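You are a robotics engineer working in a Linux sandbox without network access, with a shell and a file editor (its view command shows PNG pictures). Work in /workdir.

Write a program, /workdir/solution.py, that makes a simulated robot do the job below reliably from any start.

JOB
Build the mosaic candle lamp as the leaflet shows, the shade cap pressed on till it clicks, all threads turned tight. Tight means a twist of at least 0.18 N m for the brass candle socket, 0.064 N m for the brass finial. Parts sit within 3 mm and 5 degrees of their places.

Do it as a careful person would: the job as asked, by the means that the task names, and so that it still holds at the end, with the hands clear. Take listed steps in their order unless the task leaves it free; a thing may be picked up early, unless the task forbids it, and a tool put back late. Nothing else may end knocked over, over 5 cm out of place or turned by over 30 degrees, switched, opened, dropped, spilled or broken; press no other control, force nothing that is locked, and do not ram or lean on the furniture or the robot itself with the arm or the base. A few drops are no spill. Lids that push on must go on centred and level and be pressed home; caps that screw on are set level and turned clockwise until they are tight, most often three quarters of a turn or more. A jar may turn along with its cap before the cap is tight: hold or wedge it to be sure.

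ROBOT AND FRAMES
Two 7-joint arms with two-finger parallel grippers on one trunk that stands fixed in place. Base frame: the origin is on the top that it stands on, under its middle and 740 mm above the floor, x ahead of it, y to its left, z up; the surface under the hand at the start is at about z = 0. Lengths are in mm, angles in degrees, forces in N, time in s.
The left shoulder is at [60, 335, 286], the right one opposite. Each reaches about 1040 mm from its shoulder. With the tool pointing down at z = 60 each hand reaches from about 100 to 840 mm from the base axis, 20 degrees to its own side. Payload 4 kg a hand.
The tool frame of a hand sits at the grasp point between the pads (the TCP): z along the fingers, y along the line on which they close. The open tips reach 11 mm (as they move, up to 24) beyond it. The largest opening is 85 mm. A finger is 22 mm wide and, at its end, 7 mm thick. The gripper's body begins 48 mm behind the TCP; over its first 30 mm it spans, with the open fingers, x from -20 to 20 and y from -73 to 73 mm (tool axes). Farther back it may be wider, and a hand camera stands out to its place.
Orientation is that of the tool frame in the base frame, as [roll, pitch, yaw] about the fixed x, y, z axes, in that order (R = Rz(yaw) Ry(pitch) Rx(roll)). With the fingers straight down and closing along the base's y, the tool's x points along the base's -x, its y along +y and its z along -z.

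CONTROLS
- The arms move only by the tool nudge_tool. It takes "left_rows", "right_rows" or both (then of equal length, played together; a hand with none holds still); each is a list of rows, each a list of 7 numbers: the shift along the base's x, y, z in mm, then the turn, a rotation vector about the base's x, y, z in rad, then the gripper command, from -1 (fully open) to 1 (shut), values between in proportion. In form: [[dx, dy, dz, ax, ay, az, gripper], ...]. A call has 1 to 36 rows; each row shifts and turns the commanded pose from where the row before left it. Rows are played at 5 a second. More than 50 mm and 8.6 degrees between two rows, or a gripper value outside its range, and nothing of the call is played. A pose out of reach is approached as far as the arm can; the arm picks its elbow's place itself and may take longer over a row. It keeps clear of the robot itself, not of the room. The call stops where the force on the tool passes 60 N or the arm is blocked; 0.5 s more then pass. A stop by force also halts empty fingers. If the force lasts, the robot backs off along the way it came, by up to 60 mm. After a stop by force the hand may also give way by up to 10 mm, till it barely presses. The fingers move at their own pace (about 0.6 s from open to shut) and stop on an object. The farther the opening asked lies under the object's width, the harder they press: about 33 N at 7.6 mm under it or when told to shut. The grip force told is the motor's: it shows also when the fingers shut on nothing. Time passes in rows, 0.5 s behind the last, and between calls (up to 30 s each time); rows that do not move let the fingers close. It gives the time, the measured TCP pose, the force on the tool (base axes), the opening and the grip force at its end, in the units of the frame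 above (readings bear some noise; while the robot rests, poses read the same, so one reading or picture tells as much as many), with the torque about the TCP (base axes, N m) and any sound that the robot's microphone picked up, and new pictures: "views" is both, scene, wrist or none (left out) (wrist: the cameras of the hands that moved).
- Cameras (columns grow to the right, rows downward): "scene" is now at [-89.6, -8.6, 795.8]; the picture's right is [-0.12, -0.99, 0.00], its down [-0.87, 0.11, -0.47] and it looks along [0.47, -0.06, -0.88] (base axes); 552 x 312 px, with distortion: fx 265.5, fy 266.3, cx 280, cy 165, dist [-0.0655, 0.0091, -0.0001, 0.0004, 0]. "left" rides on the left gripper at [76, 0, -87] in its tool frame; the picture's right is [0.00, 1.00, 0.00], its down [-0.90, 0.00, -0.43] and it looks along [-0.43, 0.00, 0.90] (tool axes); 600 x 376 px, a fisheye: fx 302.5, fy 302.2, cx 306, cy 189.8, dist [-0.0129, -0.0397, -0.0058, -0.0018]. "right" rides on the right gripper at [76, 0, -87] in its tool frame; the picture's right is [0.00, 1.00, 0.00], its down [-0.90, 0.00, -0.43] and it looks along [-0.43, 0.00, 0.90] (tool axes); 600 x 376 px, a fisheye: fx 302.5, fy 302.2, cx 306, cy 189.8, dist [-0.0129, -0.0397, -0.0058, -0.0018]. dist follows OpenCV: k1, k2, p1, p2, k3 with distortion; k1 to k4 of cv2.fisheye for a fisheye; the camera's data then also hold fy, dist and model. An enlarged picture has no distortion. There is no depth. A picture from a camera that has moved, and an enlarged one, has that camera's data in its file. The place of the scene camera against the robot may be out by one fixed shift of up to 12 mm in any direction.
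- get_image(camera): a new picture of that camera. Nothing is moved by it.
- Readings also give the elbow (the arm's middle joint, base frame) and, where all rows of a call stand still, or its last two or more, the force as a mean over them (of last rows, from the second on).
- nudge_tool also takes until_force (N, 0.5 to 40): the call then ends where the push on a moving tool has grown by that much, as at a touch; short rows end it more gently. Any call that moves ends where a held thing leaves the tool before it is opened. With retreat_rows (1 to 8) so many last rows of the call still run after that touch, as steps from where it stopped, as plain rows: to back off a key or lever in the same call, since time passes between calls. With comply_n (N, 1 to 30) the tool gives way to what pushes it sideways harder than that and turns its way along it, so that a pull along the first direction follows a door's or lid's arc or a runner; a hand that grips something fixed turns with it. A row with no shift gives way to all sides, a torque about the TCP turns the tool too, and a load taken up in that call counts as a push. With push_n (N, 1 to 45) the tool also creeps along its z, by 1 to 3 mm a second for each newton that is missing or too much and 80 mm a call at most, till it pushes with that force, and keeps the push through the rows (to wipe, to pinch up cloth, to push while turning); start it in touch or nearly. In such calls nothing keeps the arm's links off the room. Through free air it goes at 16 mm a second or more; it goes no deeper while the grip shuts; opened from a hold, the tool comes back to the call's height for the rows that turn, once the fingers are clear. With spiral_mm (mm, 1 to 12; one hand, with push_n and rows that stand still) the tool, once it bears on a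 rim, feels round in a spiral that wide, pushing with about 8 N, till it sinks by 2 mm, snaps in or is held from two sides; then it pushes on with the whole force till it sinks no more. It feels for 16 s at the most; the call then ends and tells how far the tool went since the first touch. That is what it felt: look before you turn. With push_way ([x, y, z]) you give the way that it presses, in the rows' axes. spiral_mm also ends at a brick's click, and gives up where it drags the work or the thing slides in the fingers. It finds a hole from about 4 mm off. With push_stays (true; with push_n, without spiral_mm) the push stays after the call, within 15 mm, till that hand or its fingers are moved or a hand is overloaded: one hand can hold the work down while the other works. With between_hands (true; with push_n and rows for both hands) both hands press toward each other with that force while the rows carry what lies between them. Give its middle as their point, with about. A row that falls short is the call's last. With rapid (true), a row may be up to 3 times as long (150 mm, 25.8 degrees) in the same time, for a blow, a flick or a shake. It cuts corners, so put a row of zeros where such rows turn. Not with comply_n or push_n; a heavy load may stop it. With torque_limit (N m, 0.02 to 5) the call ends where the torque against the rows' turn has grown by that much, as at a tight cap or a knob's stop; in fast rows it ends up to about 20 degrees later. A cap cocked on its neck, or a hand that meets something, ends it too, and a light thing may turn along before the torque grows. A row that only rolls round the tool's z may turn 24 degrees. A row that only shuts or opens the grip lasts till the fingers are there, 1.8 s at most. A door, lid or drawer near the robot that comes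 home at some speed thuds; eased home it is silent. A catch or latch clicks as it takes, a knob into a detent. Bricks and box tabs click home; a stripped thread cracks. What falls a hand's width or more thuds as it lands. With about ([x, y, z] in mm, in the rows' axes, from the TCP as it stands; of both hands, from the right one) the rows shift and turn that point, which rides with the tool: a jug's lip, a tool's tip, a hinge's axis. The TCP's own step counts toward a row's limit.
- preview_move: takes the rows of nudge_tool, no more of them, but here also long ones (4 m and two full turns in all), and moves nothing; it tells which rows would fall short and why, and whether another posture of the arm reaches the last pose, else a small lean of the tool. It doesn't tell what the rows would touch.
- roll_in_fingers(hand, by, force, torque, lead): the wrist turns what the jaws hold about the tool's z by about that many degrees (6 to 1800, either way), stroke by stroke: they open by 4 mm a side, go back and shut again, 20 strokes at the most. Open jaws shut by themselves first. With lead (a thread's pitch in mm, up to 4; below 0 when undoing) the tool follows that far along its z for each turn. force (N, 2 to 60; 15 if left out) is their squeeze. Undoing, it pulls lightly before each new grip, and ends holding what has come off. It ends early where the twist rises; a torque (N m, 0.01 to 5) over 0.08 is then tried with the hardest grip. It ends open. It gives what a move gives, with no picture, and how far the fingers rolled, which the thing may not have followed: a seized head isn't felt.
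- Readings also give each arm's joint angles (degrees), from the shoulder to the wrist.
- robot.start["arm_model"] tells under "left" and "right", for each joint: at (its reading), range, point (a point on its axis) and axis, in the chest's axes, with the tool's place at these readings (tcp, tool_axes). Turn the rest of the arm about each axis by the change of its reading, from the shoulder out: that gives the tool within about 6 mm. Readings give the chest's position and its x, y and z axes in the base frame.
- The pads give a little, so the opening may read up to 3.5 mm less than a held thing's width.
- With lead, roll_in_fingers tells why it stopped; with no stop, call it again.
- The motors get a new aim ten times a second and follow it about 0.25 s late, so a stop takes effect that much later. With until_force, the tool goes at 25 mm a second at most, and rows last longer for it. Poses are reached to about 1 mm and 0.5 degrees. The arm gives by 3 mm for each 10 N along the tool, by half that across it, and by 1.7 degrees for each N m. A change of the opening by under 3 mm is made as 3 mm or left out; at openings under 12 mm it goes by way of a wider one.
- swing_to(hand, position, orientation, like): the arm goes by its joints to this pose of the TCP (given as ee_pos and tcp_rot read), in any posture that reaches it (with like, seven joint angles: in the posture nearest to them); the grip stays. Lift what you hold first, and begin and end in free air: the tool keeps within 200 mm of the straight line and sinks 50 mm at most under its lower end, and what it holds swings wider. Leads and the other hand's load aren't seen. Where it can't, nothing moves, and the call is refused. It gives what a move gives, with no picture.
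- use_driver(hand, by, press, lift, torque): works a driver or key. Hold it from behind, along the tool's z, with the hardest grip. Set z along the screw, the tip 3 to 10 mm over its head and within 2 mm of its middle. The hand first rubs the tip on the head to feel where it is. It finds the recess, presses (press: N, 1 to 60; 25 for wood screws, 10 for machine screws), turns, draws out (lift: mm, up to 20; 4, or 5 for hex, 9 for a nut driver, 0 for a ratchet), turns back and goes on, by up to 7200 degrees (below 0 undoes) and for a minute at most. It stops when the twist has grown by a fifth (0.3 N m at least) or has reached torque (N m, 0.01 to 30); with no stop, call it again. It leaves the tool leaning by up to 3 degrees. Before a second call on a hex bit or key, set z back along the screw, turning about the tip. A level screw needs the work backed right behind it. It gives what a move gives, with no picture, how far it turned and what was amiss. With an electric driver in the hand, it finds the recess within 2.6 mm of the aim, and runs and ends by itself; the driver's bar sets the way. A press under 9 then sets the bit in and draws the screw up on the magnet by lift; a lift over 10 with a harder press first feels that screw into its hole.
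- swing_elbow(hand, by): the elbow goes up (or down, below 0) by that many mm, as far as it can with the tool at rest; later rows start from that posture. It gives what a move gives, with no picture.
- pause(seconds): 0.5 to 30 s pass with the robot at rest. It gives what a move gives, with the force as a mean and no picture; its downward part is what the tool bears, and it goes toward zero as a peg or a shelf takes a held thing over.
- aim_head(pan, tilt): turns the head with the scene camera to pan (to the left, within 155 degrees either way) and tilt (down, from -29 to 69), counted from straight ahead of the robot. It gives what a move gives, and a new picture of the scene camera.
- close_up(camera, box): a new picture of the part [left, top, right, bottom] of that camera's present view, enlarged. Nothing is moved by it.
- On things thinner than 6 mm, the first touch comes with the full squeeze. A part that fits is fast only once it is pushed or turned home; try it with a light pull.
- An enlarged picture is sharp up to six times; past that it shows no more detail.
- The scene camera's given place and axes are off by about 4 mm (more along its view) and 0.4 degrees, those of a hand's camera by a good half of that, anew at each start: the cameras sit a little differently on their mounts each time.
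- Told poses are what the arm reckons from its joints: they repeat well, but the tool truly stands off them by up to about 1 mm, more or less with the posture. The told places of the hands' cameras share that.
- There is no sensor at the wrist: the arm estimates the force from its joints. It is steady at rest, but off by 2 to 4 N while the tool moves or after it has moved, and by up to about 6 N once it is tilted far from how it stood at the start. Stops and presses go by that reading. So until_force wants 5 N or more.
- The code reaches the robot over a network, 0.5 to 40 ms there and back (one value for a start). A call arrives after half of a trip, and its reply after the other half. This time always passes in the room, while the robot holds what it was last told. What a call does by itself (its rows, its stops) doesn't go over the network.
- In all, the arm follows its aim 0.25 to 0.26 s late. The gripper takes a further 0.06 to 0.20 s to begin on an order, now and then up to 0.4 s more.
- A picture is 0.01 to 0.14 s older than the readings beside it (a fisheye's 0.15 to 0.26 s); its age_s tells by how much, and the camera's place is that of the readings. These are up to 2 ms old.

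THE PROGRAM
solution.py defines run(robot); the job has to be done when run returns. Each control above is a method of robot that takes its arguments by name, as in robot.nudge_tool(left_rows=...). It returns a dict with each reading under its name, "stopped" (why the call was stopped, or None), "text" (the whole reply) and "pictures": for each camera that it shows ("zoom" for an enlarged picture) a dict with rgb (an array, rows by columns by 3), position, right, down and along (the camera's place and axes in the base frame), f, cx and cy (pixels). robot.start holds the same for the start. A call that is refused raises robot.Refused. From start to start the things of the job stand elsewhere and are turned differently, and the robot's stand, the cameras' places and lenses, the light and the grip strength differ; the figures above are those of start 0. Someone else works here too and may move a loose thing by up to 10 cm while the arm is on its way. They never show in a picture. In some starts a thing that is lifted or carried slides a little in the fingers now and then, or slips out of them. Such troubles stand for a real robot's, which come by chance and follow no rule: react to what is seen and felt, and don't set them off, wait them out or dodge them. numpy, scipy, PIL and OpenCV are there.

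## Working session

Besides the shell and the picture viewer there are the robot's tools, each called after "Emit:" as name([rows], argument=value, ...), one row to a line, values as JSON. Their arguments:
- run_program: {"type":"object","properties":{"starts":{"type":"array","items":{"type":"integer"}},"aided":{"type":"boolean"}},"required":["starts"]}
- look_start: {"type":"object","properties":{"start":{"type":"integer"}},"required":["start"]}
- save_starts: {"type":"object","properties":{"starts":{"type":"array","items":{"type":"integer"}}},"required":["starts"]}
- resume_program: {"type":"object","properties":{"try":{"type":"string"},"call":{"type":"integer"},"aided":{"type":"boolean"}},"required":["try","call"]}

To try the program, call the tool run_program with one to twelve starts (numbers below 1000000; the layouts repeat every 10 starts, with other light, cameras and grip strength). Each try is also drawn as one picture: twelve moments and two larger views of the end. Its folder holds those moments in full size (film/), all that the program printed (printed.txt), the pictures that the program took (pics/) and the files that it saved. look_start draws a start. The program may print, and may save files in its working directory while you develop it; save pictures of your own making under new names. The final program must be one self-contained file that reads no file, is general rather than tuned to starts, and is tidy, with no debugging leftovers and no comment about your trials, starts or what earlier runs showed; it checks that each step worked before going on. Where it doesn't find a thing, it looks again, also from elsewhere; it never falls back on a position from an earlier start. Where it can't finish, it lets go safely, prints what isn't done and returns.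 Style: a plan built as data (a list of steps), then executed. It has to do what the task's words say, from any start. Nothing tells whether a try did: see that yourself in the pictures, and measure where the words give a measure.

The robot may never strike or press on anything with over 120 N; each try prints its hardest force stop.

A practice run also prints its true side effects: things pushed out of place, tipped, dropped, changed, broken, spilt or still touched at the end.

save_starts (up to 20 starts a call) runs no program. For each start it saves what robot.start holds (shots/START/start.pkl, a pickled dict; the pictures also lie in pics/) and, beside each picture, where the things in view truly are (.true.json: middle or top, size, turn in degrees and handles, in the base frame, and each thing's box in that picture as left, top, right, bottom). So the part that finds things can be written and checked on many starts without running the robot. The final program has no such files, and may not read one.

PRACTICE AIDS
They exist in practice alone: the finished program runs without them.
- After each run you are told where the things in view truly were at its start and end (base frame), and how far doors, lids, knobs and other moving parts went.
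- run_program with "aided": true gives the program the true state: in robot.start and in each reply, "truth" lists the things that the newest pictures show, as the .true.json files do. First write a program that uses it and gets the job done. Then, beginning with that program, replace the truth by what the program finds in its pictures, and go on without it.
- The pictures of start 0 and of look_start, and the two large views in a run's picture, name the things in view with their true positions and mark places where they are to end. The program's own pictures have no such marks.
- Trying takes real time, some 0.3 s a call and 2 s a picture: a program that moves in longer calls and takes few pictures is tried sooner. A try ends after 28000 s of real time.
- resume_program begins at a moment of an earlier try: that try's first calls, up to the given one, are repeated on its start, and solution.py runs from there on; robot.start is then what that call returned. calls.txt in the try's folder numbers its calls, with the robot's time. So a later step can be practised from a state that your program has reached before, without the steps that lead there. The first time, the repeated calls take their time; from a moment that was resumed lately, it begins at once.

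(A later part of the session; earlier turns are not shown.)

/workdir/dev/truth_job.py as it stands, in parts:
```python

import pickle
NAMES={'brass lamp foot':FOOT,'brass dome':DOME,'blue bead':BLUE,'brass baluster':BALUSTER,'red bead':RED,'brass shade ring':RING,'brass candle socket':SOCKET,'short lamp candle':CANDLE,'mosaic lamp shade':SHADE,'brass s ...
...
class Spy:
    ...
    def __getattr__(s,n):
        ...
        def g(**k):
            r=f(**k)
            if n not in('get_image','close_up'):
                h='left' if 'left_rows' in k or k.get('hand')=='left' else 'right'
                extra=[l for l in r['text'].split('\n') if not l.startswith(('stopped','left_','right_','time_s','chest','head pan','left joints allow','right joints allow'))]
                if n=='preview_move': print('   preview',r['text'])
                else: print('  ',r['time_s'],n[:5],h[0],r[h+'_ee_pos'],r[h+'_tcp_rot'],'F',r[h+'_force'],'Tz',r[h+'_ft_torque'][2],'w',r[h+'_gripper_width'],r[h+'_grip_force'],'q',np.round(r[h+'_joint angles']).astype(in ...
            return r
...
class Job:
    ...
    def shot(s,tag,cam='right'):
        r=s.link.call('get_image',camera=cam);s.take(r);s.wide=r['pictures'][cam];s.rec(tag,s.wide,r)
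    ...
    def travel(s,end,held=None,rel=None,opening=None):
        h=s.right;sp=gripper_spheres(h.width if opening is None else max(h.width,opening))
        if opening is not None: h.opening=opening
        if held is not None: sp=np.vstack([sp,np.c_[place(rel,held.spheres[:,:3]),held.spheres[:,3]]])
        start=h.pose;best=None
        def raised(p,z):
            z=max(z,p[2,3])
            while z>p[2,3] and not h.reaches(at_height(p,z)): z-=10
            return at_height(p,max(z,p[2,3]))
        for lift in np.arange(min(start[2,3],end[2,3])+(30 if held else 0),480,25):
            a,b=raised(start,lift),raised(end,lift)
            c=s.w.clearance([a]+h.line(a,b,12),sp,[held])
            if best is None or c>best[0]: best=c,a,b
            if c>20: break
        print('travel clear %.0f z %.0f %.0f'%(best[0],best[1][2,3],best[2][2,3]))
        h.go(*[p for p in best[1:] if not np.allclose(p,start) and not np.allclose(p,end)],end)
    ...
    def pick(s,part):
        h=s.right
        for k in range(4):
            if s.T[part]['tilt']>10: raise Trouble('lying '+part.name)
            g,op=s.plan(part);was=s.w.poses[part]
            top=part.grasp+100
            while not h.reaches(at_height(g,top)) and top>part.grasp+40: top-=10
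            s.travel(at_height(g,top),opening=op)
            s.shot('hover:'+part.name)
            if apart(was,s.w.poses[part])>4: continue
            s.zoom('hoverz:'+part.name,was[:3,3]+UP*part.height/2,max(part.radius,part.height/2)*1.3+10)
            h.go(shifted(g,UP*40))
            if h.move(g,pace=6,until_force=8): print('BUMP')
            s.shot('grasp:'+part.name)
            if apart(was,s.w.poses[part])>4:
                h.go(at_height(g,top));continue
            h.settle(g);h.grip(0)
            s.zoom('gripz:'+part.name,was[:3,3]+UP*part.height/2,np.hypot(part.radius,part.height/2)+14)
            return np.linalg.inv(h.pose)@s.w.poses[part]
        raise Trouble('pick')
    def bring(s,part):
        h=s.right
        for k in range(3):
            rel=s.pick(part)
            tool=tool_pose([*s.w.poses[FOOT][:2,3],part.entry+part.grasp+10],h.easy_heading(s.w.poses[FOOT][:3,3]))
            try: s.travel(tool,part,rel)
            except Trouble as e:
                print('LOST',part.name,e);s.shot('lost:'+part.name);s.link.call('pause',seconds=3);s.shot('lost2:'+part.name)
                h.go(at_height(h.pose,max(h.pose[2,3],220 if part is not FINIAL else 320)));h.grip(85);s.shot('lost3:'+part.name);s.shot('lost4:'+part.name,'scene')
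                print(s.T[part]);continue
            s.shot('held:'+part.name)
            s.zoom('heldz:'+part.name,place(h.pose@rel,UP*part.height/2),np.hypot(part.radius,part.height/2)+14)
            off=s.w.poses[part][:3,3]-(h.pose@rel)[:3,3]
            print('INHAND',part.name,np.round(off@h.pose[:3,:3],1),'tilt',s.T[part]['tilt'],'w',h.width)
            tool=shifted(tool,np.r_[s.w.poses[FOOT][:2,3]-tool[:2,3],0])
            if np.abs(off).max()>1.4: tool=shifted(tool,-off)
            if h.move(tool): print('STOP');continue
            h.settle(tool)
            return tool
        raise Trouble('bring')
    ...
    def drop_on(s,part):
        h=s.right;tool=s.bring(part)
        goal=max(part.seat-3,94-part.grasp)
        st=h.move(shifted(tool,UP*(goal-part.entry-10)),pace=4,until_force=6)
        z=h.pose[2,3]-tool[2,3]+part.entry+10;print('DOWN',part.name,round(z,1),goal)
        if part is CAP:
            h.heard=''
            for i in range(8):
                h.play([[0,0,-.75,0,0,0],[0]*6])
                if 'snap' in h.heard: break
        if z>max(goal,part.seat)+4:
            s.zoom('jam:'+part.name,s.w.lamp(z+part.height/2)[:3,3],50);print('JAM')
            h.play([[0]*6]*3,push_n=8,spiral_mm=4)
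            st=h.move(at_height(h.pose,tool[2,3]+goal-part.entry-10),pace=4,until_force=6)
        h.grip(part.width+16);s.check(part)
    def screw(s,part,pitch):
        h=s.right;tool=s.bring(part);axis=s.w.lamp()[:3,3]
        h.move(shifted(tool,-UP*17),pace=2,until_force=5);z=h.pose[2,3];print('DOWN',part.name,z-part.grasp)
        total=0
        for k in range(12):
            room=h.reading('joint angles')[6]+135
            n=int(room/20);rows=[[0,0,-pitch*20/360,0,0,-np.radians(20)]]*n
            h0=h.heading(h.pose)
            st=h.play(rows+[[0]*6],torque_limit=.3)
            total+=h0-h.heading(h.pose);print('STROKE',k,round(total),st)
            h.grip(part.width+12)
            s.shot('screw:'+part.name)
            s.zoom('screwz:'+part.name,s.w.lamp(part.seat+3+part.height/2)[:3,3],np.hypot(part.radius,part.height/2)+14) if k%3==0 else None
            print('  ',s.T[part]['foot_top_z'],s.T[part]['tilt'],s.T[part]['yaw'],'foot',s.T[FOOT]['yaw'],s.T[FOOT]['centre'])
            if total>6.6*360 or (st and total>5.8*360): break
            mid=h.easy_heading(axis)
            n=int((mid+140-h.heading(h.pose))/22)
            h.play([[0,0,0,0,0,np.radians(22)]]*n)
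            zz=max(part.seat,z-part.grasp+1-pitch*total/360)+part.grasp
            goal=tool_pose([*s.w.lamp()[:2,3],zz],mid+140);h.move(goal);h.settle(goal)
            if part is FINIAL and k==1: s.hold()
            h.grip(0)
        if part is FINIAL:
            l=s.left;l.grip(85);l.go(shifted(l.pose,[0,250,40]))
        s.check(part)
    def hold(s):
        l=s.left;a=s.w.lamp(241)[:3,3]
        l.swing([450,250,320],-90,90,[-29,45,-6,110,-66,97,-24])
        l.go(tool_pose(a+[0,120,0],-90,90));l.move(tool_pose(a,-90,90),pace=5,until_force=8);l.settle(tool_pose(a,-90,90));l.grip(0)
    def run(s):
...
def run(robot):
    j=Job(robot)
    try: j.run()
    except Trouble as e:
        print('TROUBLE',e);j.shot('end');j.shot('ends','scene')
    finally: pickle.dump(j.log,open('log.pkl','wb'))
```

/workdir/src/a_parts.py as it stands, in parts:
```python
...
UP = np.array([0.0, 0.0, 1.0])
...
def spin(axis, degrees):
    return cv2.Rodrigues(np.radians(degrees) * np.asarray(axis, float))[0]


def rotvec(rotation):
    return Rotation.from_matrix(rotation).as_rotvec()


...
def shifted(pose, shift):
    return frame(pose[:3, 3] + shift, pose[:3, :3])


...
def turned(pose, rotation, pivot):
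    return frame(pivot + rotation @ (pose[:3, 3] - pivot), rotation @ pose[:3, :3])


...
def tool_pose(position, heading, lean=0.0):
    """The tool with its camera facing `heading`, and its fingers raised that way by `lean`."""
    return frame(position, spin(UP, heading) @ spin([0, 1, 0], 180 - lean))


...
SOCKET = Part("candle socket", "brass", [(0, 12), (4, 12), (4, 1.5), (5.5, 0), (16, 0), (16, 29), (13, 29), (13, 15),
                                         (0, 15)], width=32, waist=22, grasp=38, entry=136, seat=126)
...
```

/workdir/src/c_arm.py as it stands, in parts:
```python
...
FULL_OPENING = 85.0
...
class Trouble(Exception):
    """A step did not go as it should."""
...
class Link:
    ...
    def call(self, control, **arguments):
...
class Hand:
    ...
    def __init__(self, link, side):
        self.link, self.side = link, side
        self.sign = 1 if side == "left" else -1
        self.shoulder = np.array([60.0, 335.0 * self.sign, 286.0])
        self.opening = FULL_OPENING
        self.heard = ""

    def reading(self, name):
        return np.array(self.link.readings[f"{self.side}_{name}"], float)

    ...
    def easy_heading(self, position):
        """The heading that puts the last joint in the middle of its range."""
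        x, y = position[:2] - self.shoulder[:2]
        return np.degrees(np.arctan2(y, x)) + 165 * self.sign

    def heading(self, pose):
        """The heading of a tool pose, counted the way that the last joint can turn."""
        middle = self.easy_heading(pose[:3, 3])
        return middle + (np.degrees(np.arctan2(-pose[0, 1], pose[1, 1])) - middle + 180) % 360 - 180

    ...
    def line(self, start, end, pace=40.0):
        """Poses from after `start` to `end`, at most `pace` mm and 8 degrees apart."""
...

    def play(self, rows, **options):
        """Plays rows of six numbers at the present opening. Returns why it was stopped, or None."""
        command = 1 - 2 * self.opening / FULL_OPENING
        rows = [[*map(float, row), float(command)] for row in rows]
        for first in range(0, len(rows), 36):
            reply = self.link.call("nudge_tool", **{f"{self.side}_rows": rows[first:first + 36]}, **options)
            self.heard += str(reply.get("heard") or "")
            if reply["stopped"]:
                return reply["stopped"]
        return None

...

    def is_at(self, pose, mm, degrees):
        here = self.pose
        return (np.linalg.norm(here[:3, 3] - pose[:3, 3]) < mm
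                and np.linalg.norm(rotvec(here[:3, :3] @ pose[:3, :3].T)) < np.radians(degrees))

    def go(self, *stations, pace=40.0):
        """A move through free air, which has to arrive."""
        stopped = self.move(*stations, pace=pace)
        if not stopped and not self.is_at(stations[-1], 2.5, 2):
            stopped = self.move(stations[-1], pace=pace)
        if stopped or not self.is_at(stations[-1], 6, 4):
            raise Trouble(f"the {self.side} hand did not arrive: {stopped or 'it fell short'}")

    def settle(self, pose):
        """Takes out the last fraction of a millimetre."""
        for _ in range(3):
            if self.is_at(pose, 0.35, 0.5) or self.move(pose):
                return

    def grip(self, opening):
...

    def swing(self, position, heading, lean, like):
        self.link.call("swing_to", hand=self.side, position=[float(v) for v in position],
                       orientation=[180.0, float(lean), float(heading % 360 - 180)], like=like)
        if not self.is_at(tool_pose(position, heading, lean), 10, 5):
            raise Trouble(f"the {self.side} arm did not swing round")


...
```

```bash
cd /workdir; grep -v '^   [0-9]' runs/018_start1/printed.txt | cut -c1-150 | head -130; awk '/^   [0-9]/' runs/018_start1/printed.txt | sed -E 's/F \[.*\] Tz/Tz/' | sed -n '1,14p;160,185p' | cut -c1-170
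```

```text
travel clear 130 z 370 260
travel clear 60 z 260 190
travel clear 60 z 190 260
grasp dome clear 46 dh 0
travel clear 95 z 261 124
travel clear 44 z 204 204
CHANGE brass dome [703.0, -189.0, 12.0] -> [477.0, -158.0, 159.0] tilt 0
INHAND dome [ 0.2  0.5 -0.1] tilt 0 w 51.5
DOWN dome 70.1 70
CHANGE brass dome [477.0, -158.0, 159.0] -> [477.0, -158.0, 30.0] tilt 0
SEAT dome 18.0 18 0
grasp blue bead clear 25 dh 10
travel clear 23 z 176 176
CHANGE blue bead [358.0, -13.0, 9.0] -> [358.0, -13.0, 9.0] tilt 2
travel clear 44 z 206 206
CHANGE blue bead [358.0, -13.0, 9.0] -> [478.0, -158.0, 155.0] tilt 2
INHAND blue bead [ 0.7 -0.4 -0. ] tilt 2 w 26.9
DOWN blue bead 68.2 68
CHANGE blue bead [478.0, -158.0, 155.0] -> [477.0, -158.0, 51.0] tilt 0
SEAT blue bead 42.0 42 0
grasp baluster clear 36 dh 0
travel clear 27 z 183 183
travel clear 44 z 213 213
CHANGE brass baluster [689.0, -306.0, 22.0] -> [478.0, -158.0, 168.0] tilt 1
INHAND baluster [ 0.4 -0.1  0.4] tilt 1 w 31.5
DOWN baluster 60.2 61
CHANGE brass baluster [478.0, -158.0, 168.0] -> [477.0, -158.0, 82.0] tilt 0
SEAT baluster 60.0 60 0
grasp red bead clear 42 dh 0
travel clear 21 z 175 151
CHANGE red bead [617.0, -142.0, 9.0] -> [617.0, -141.0, 10.0] tilt 3
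travel clear 44 z 206 206
CHANGE red bead [617.0, -141.0, 10.0] -> [476.0, -158.0, 157.0] tilt 2
INHAND red bead [-0.7  0.5  0.1] tilt 2 w 26.9
DOWN red bead 103.1 101
CHANGE red bead [476.0, -158.0, 157.0] -> [477.0, -158.0, 113.0] tilt 0
SEAT red bead 104.0 104 0
grasp shade ring clear 86 dh 0
travel clear 21 z 179 122
travel clear 44 z 202 202
CHANGE brass shade ring [296.0, 48.0, 8.0] -> [476.0, -159.0, 153.0] tilt 1
INHAND shade ring [ 0.6 -0.4  0.4] tilt 1 w 57.3
DOWN shade ring 122.0 119
CHANGE brass shade ring [476.0, -158.0, 153.0] -> [476.0, -158.0, 130.0] tilt 0
SEAT shade ring 122.0 122 0
grasp candle socket clear 190 dh 0
travel clear 32 z 194 138
travel clear 43 z 218 218
CHANGE brass candle socket [343.0, 202.0, 15.0] -> [477.0, -159.0, 161.0] tilt 1
INHAND candle socket [0.2 0.4 0.4] tilt 1 w 32.4
DOWN candle socket 133.6
STROKE 0 140 None
CHANGE brass candle socket [477.0, -159.0, 161.0] -> [477.0, -158.0, 147.0] tilt 0
   [133.0, 162.0] 0 159.0 foot 119.0 [477.0, -158.0, 68.0]
STROKE 1 380 None
   [132.0, 161.0] 0 -79.0 foot 119.0 [477.0, -158.0, 68.0]
STROKE 2 620 None
   [131.0, 160.0] 0 42.0 foot 118.0 [477.0, -158.0, 68.0]
STROKE 3 861 None
   [130.0, 159.0] 0 162.0 foot 118.0 [477.0, -157.0, 68.0]
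STROKE 4 974 stopped in row 7 (right hand): the torque grew by the amount asked; the commanded pose is now the measured one
   [130.0, 159.0] 0 49.0 foot 118.0 [477.0, -157.0, 68.0]
STROKE 5 1194 None
   [129.0, 158.0] 0 -174.0 foot 118.0 [476.0, -157.0, 68.0]
STROKE 6 1415 None
   [128.0, 157.0] 0 -29.0 foot 118.0 [476.0, -157.0, 68.0]
STROKE 7 1635 None
   [128.0, 157.0] 0 111.0 foot 118.0 [476.0, -157.0, 68.0]
STROKE 8 1855 None
   [127.0, 156.0] 0 -110.0 foot 118.0 [476.0, -157.0, 68.0]
STROKE 9 2095 None
   [126.0, 155.0] 0 11.0 foot 118.0 [476.0, -157.0, 68.0]
STROKE 10 2232 stopped in row 8 (right hand): the torque grew by the amount asked; the commanded pose is now the measured one
   [126.0, 155.0] 0 -96.0 foot 109.0 [476.0, -158.0, 68.0]
SEAT candle socket 126.0 126 0
grasp candle clear 43 dh 0
travel clear 23 z 214 171
travel clear 25 z 226 226
CHANGE short lamp candle [588.0, -221.0, 19.0] -> [475.0, -158.0, 185.0] tilt 1
INHAND candle [ 0.5  0.4 -0.5] tilt 1 w 23.9
DOWN candle 140.5 138
CHANGE short lamp candle [475.0, -158.0, 185.0] -> [476.0, -158.0, 160.0] tilt 0
SEAT candle 141.0 141 0
grasp shade clear 42 dh 0
travel clear 40 z 238 224
travel clear 26 z 329 329
CHANGE mosaic lamp shade [144.0, -62.0, 59.0] -> [477.0, -158.0, 252.0] tilt 1
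INHAND shade [-0.2 -0.2  1. ] tilt 1 w 42.8
DOWN shade 126.1 123
CHANGE mosaic lamp shade [477.0, -158.0, 252.0] -> [476.0, -158.0, 185.0] tilt 0
SEAT shade 126.0 126 0
grasp shade cap clear 88 dh 0
travel clear 24 z 300 225
travel clear 36 z 305 305
CHANGE brass shade cap [647.0, -387.0, 18.0] -> [476.0, -158.0, 272.0] tilt 0
INHAND shade cap [0.2 0.1 0.4] tilt 0 w 52.0
DOWN shade cap 233.9 230
CHANGE brass shade cap [476.0, -158.0, 272.0] -> [476.0, -158.0, 251.0] tilt 0
SEAT shade cap 233.0 233 0
grasp finial clear 23 dh 20
travel clear 26 z 308 284
travel clear 36 z 339 339
CHANGE brass finial [335.0, -166.0, 20.0] -> [475.0, -159.0, 298.0] tilt 0
INHAND finial [-0.4  0.6  0. ] tilt 0 w 24.8
DOWN finial 265.8
STROKE 0 140 None
CHANGE brass finial [475.0, -159.0, 298.0] -> [476.0, -158.0, 285.0] tilt 0
   [266.0, 305.0] 0 -174.0 foot 109.0 [476.0, -158.0, 68.0]
STROKE 1 380 None
   [265.0, 304.0] 0 -54.0 foot 109.0 [476.0, -158.0, 68.0]
STROKE 2 620 None
   [265.0, 304.0] 0 66.0 foot 109.0 [476.0, -158.0, 68.0]
STROKE 3 861 None
   [264.0, 303.0] 0 -174.0 foot 109.0 [476.0, -158.0, 68.0]
STROKE 4 1101 None
   [263.0, 302.0] 0 -54.0 foot 109.0 [476.0, -158.0, 68.0]
STROKE 5 1341 None
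   [263.0, 302.0] 0 65.0 foot 109.0 [476.0, -158.0, 68.0]
STROKE 6 1582 None
   [262.0, 301.0] 0 -175.0 foot 109.0 [476.0, -158.0, 68.0]
STROKE 7 1822 None
   [261.0, 300.0] 0 -55.0 foot 109.0 [476.0, -158.0, 68.0]
STROKE 8 2062 None
   [261.0, 300.0] 0 65.0 foot 109.0 [476.0, -158.0, 68.0]
STROKE 9 2301 None
   [260.0, 299.0] 0 -175.0 foot 109.0 [476.0, -158.0, 68.0]
STROKE 10 2317 stopped in row 2 (right hand): the torque grew by the amount asked; the commanded pose is now the measured one
   [260.0, 299.0] 0 -168.0 foot 109.0 [476.0, -158.0, 68.0]
SEAT finial 260.0 260 0
   1.4 nudge l [450.3, 93.5, 380.0] [180.0, 0.1, 180.0] Tz -0.07 w 85.1 0.1 q [11, 23, -33, 68, 12, 92, 138] el 674  
   2.5 nudge r [377.4, -262.5, 380.1] [-180.0, 0.0, 180.0] Tz 0.18 w 85.1 0.1 q [120, -29, 73, 93, 28, 96, 133] el 657  
   6.1 swing l [400.1, 480.2, 400.2] [179.8, -0.1, -89.9] Tz -0.04 w 85.1 0.0 q [-56, 11, -41, 80, 7, 92, 106] el 698  
   12.3 swing r [470.4, -219.9, 399.3] [179.9, 0.2, 41.9] Tz 0.0 w 85.1 0.2 q [5, 16, -14, 71, 4, 94, 23] el 690  
   13.5 nudge r [499.9, -260.3, 370.3] [-179.8, -0.2, 42.0] Tz 0.04 w 85.1 0.0 q [0, 19, -12, 73, 4, 89, 30] el 685  
   16.2 nudge r [288.9, 19.8, 370.4] [179.8, -0.1, 42.0] Tz 0.04 w 85.1 0.0 q [38, 16, -26, 78, 7, 88, -22] el 690  
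   19.5 nudge r [478.5, -158.2, 259.7] [179.9, 0.0, 138.2] Tz -0.05 w 85.1 0.1 q [-3, 27, -39, 87, 17, 72, 100] el 664  
   22.9 nudge r [476.7, -157.7, 190.3] [-179.8, 0.0, 37.8] Tz -0.17 w 85.1 0.0 q [13, 27, -13, 95, 7, 59, 10] el 662  
   26.3 nudge r [476.7, -157.7, 260.9] [-179.9, 0.1, -61.9] Tz -0.13 w 85.1 0.1 q [29, 22, 9, 89, -4, 70, -81] el 676  
   29.5 nudge r [703.8, -190.6, 123.0] [-180.0, 0.2, 27.6] Tz -0.12 w 73.1 0.0 q [9, 58, -9, 47, 8, 76, 12] el 509  
   30.6 nudge r [703.1, -189.6, 64.6] [179.9, 0.0, 27.6] Tz -0.08 w 73.1 0.0 q [9, 61, -9, 51, 8, 68, 11] el 489  
   33.0 nudge r [702.9, -190.2, 23.7] [179.9, 0.0, 27.6] Tz -0.09 w 73.1 0.1 q [9, 64, -8, 53, 9, 64, 11] el 470  
   33.9 nudge r [702.9, -189.7, 24.0] [-179.8, -0.1, 28.0] Tz -0.15 w 73.1 0.0 q [9, 64, -9, 53, 9, 64, 12] el 471  
   35.5 nudge r [702.9, -189.8, 23.8] [-179.8, -0.1, 28.0] Tz -0.14 w 51.5 31.0 q [9, 64, -9, 53, 9, 64, 12] el 470  
   280.6 nudge r [476.5, -158.0, 164.0] [180.0, 0.1, 40.7] Tz -0.39 w 32.0 30.4 q [38, 29, 22, 99, -13, 55, 30] el 654 stopped in row 8 (right hand): the torque grew by t
   281.7 nudge r [476.2, -156.3, 164.6] [-180.0, 0.1, 41.7] Tz -0.11 w 43.9 0.0 q [38, 29, 22, 99, -13, 55, 31] el 654  
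   282.8 nudge r [475.9, -156.6, 214.1] [-180.0, 0.1, 41.7] Tz -0.13 w 43.9 0.1 q [38, 25, 23, 94, -10, 63, 29] el 667  
   284.6 nudge r [589.3, -222.7, 145.9] [179.9, 0.0, 27.0] Tz -0.03 w 46.7 0.2 q [26, 41, 25, 81, -18, 62, 30] el 602  
   285.8 nudge r [588.7, -221.8, 85.4] [179.9, 0.0, 27.1] Tz 0.09 w 46.7 0.1 q [25, 45, 23, 85, -20, 54, 31] el 581  
   288.0 nudge r [589.1, -221.4, 46.8] [179.9, 0.0, 27.1] Tz 0.03 w 46.7 0.2 q [24, 49, 22, 86, -21, 49, 32] el 563  
   289.0 nudge r [589.0, -222.3, 45.8] [-179.8, -0.2, 26.8] Tz -0.06 w 46.7 0.0 q [24, 48, 21, 86, -21, 49, 32] el 562  
   289.9 nudge r [589.0, -222.3, 45.8] [-179.8, -0.2, 26.8] Tz -0.08 w 46.7 0.0 q [24, 48, 21, 86, -21, 49, 32] el 562  
   290.8 nudge r [589.2, -221.3, 45.9] [-180.0, 0.5, 27.3] Tz -0.01 w 46.7 0.2 q [24, 49, 22, 86, -21, 50, 32] el 561  
   291.7 nudge r [589.2, -221.3, 45.8] [-180.0, 0.5, 27.3] Tz -0.03 w 23.9 31.0 q [24, 49, 22, 86, -21, 50, 32] el 560  
   294.4 nudge r [475.1, -158.3, 211.3] [179.8, -0.2, 37.9] Tz 0.05 w 23.9 30.9 q [39, 25, 24, 95, -11, 62, 26] el 667  
   295.4 nudge r [476.5, -158.2, 211.5] [-179.9, 0.2, 37.9] Tz 0.04 w 23.9 30.8 q [38, 25, 23, 94, -11, 63, 26] el 665  
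   296.3 nudge r [476.7, -158.3, 210.5] [-179.9, 0.2, 38.4] Tz 0.0 w 23.9 30.6 q [38, 25, 23, 94, -11, 63, 26] el 665  
   297.2 nudge r [475.4, -157.7, 211.8] [179.6, -0.4, 37.9] Tz -0.01 w 23.9 31.1 q [39, 25, 24, 95, -11, 62, 26] el 666  
   298.1 nudge r [475.5, -157.7, 210.6] [179.9, 0.0, 37.9] Tz 0.03 w 23.9 31.4 q [39, 25, 23, 95, -11, 62, 26] el 665  
   300.3 nudge r [476.5, -157.6, 186.5] [-179.8, 0.3, 38.4] Tz -0.11 w 23.9 31.0 q [38, 27, 22, 96, -12, 59, 27] el 659 stopped in row 8 (right hand): the force on the to
   301.2 nudge r [476.5, -157.6, 186.4] [-179.8, 0.4, 38.4] Tz -0.1 w 39.6 0.3 q [38, 27, 22, 96, -12, 59, 27] el 659  
   302.3 nudge r [477.1, -158.0, 237.7] [-179.8, 0.3, 38.4] Tz -0.09 w 39.6 0.1 q [38, 24, 23, 91, -10, 68, 25] el 670  
   304.8 nudge r [144.5, -61.7, 223.7] [-180.0, 0.2, 87.5] Tz -0.06 w 65.5 0.1 q [68, 3, -5, 120, 0, 57, 15] el 705  
   306.0 nudge r [145.0, -61.5, 164.4] [-179.8, -0.1, 88.0] Tz -0.02 w 65.5 0.0 q [72, 9, 0, 128, 0, 44, 16] el 702  
   308.3 nudge r [145.3, -62.2, 123.3] [179.9, -0.1, 87.6] Tz 0.02 w 65.5 0.1 q [72, 14, -1, 132, 0, 34, 15] el 692  
   309.2 nudge r [145.3, -62.0, 124.3] [179.8, -0.1, 87.6] Tz 0.0 w 65.5 0.1 q [72, 14, -1, 132, 0, 34, 15] el 694  
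   310.2 nudge r [145.2, -62.1, 124.1] [179.8, -0.1, 87.6] Tz 0.0 w 65.5 0.2 q [72, 14, -1, 132, 0, 34, 15] el 694  
   311.8 nudge r [144.1, -62.3, 124.4] [-179.8, 0.1, 88.0] Tz 0.06 w 42.8 30.3 q [71, 14, -1, 131, 0, 34, 16] el 692  
   315.7 nudge r [476.5, -157.9, 317.4] [179.9, 0.0, 38.1] Tz -0.08 w 42.8 31.1 q [40, 20, 26, 81, -9, 80, 24] el 680  
   316.7 nudge r [476.3, -157.8, 317.9] [179.9, 0.0, 38.1] Tz -0.08 w 42.8 30.7 q [40, 20, 26, 81, -9, 80, 24] el 680  
```

```bash
cd /workdir && grep -o 'stopped in row.*' runs/018_start1/printed.txt | sed -E 's/row [0-9]+/row N/' | sort | uniq -c | cut -c1-400; ls runs/018_start1/pics | wc -l; ls -l --time-style=full-iso runs/018_start1/pics/*.png | awk '{print $7,$9}' | sed -n '1,40p' | tr '\n' ' ' | sed 's#runs/018_start1/pics/##g'; echo; head -5 runs/018_start1/calls.txt | cut -c1-200; grep -B3 -A3 'STROKE [12] ' runs/018_start1/printed.txt | grep nudge | cut -c1-160| head; du -sh runs/018_start1; df -h . | tail -1; ps aux --sort=-%cpu | head -5 | cut -c1-150
```

```text
      6 stopped in row N (right hand): the force on the tool changed by as much as was asked; the commanded pose now lies on the row's line, as far along as the tool got 
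      3 stopped in row N (right hand): the torque grew by the amount asked; the commanded pose is now the measured one
      3 stopped in row N (right hand): the torque grew by the amount asked; the commanded pose is now the measured one 
268
00:00:00.000000000 000_left.png 00:00:00.000000000 000_right.png 00:00:00.000000000 000_scene.png 00:00:00.000000000 001_scene.png 00:00:00.000000000 008_scene.png 00:00:00.000000000 010_right.png 00:00:00.000000000 011_zoom.png 00:00:00.000000000 012_zoom.png 00:00:00.000000000 013_zoom.png 00:00:00.000000000 014_zoom.png 00:00:00.000000000 015_zoom.png 00:00:00.000000000 016_zoom.png 00:00:00.000000000 018_right.png 00:00:00.000000000 019_zoom.png 00:00:00.000000000 020_zoom.png 00:00:00.000000000 021_zoom.png 00:00:00.000000000 022_zoom.png 00:00:00.000000000 023_zoom.png 00:00:00.000000000 026_right.png 00:00:00.000000000 027_zoom.png 00:00:00.000000000 029_right.png 00:00:00.000000000 030_zoom.png 00:00:00.000000000 033_right.png 00:00:00.000000000 034_zoom.png 00:00:00.000000000 036_right.png 00:00:00.000000000 037_zoom.png 00:00:00.000000000 041_right.png 00:00:00.000000000 044_zoom.png 00:00:00.000000000 047_right.png 00:00:00.000000000 048_zoom.png 00:00:00.000000000 056_right.png 00:00:00.000000000 057_zoom.png 00:00:00.000000000 059_right.png 00:00:00.000000000 060_zoom.png 00:00:00.000000000 064_right.png 00:00:00.000000000 070_zoom.png 00:00:00.000000000 072_right.png 00:00:00.000000000 073_zoom.png 00:00:00.000000000 083_right.png 00:00:00.000000000 084_zoom.png 
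1 0.0 s get_image
2 1.4 s nudge_tool
3 2.5 s nudge_tool
4 6.1 s swing_to
5 12.3 s swing_to
   163.6 nudge r [477.2, -158.2, 172.1] [-179.9, 0.0, 178.2] F [2.5, -1.3, 1.8] Tz 0.04 w 43.9 0.1 q [-19, 56, -83, 96, 57, 81, 106] el 524  
   164.8 nudge r [477.2, -157.7, 172.2] [-180.0, 0.0, 178.2] F [2.9, 0.3, 1.8] Tz 0.02 w 32.0 30.6 q [-19, 56, -83, 96, 57, 81, 106] el 524  
   168.2 nudge r [477.0, -157.8, 171.5] [-179.7, 0.1, -61.9] F [3.1, 0.6, -0.4] Tz -0.04 w 32.0 30.9 q [68, 54, 87, 100, -55, 82, -34] el 529  
   169.3 nudge r [476.8, -158.9, 171.5] [-179.7, 0.1, -61.9] F [2.9, -0.2, -0.1] Tz 0.06 w 43.7 0.1 q [68, 54, 87, 100, -54, 82, -34] el 531  
   172.7 nudge r [477.9, -158.7, 171.2] [-179.9, -0.1, 158.2] F [1.4, -2.2, 2.1] Tz -0.02 w 43.9 0.1 q [-19, 54, -80, 96, 54, 78, 89] el 540  
   176.7 nudge r [477.1, -157.7, 171.5] [-179.7, 0.1, 178.0] F [2.3, 0.3, 0.9] Tz -0.02 w 43.9 0.1 q [-19, 56, -83, 96, 56, 81, 106] el 526  
   178.1 nudge r [477.3, -157.8, 171.5] [179.9, -0.1, 178.0] F [3.3, -0.6, 1.6] Tz -0.08 w 31.5 31.1 q [-19, 56, -83, 96, 56, 81, 107] el 526  
   181.6 nudge r [476.8, -157.5, 170.9] [-179.7, -0.3, -62.1] F [0.4, -4.2, 2.1] Tz 0.05 w 31.5 30.9 q [68, 54, 87, 100, -55, 82, -34] el 528  
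   182.5 nudge r [477.2, -158.0, 170.5] [179.9, 0.0, -62.2] F [2.7, -1.4, 2.2] Tz 0.0 w 43.7 0.1 q [68, 54, 87, 99, -54, 82, -34] el 528  
   185.8 nudge r [477.5, -158.8, 170.9] [180.0, 0.1, 157.9] F [2.9, -0.1, 2.8] Tz 0.0 w 43.7 0.0 q [-19, 53, -79, 96, 54, 78, 88] el 541  
104M	runs/018_start1
/dev/vda        252G  1.8G   80G   3% /
USER       PID %CPU %MEM    VSZ   RSS TTY      STAT START   TIME COMMAND
root         1  0.2  0.3  64880 12856 ?        S<Ll Dec25   0:21 /process_api --firecracker-init --addr 0.0.0.0:2024 --max-ws-buffer-size 32768 --bloc
root      2266  0.1  0.0      0     0 ?        I    00:50   0:00 [kdamond.0]
root      2215  0.0  0.0      0     0 ?        I    00:32   0:00 [kworker/1:2-events]
```

```bash
cd /workdir && python - <<'E'
s=open('src/c_arm.py').read()
s=s.replace('''        self.heard = ""

    def reading''','''        self.heard = ""
        self.aim = self.pose      # the pose that the motors were last told to hold

    def reading''')
a=s.index('    def play(self');b=s.index('    def is_at')
s=s[:a]+'''    def follow(self, poses, **options):
        """Plays one row for each pose, at the present opening. Returns why it was stopped, or None."""
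        command = 1 - 2 * self.opening / FULL_OPENING
        for first in range(0, len(poses), 36):
            chain = [self.aim, *poses[first:first + 36]]
            rows = [np.r_[b[:3, 3] - a[:3, 3], rotvec(b[:3, :3] @ a[:3, :3].T), command].tolist()
                    for a, b in zip(chain, chain[1:])]
            reply = self.link.call("nudge_tool", **{f"{self.side}_rows": rows}, **options)
            self.heard += str(reply.get("heard") or "")
            self.aim = chain[-1]
            if reply["stopped"] or "push_n" in options or not self.is_at(self.aim, 8, 4):
                self.aim = self.pose
            if reply["stopped"]:
                return reply["stopped"]
        return None

    def move(self, *stations, pace=40.0, **options):
        """Goes along straight lines through the stations. Returns why it was stopped, or None."""
        poses = [self.aim]
        for station in stations:
            poses += self.line(poses[-1], station, pace)
        return self.follow(poses[1:] + poses[-1:], **options)

'''+s[b:]
a=s.index('    def go(self');b=s.index('    def swing')
s=s[:a]+'''    def go(self, *stations, pace=40.0):
        """A move through free air, which has to arrive."""
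        stopped = self.move(*stations, pace=pace)
        if not stopped and not self.is_at(stations[-1], 1.5, 1):
            self.aim = self.pose
            stopped = self.move(stations[-1], pace=pace)
        if stopped or not self.is_at(stations[-1], 6, 4):
            raise Trouble(f"the {self.side} hand did not arrive: {stopped or 'it fell short'}")

    def grip(self, opening):
        self.opening = float(np.clip(opening, 0, FULL_OPENING))
        return self.follow([self.aim])

'''+s[b:]
s=s.replace('''like=like)
        if not''','''like=like)
        self.aim = self.pose
        if not''')
open('src/c_arm.py','w').write(s)
s=open('dev/truth_job.py').read()
s=s.replace("h.settle(g);","").replace("            h.settle(tool)\n","").replace(";h.settle(goal)","").replace("l.settle(tool_pose(a,-90,90));","")
s=s.replace("h.play([[0,0,-.75,0,0,0],[0]*6])","h.move(shifted(h.aim,-.75*UP))").replace("h.play([[0]*6]*3,push_n","h.follow([h.aim]*3,push_n")
s=s.replace("start=h.pose;best","start=h.aim;best")
s=s.replace("""            room=h.reading('joint angles')[6]+135
            n=int(room/20);rows=[[0,0,-pitch*20/360,0,0,-np.radians(20)]]*n
            h0=h.heading(h.pose)
            st=h.play(rows+[[0]*6],torque_limit=.3)
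""","""            mid=h.easy_heading(axis);h0=h.heading(h.pose);D=12 if part is SOCKET else 10
            n=int((h0-(mid-155))/D);a0=h.aim
            st=h.follow([shifted(turned(a0,spin(a0[:3,2],D*i),a0[:3,3]),-UP*pitch*D*i/360) for i in range(1,n+1)],torque_limit=.3)
""")
s=s.replace("""            n=int((mid+140-h.heading(h.pose))/22)
            h.play([[0,0,0,0,0,np.radians(22)]]*n)
""","""            n=int((mid+155-h.heading(h.pose))/D);a0=h.aim
            h.follow([turned(a0,spin(a0[:3,2],-D*i),a0[:3,3]) for i in range(1,n+1)])
""").replace("mid+140)","mid+155)")
s=s.replace("            s.shot('screw:'+part.name)\n","            s.shot('screw:'+part.name) if k%3==0 else None\n")
s=s.replace("import pickle","import pickle,time\nTM={}").replace("            r=f(**k)\n","            t0=time.time();r=f(**k);e=TM.setdefault(n,[0,0]);e[0]+=1;e[1]+=time.time()-t0\n").replace("finally: pickle","finally: print(TM);pickle")
open('dev/truth_job.py','w').write(s)
E
cat src/a_parts.py src/c_arm.py dev/truth_job.py > solution.py; python -c "import solution"
```

```text
(no output)
```

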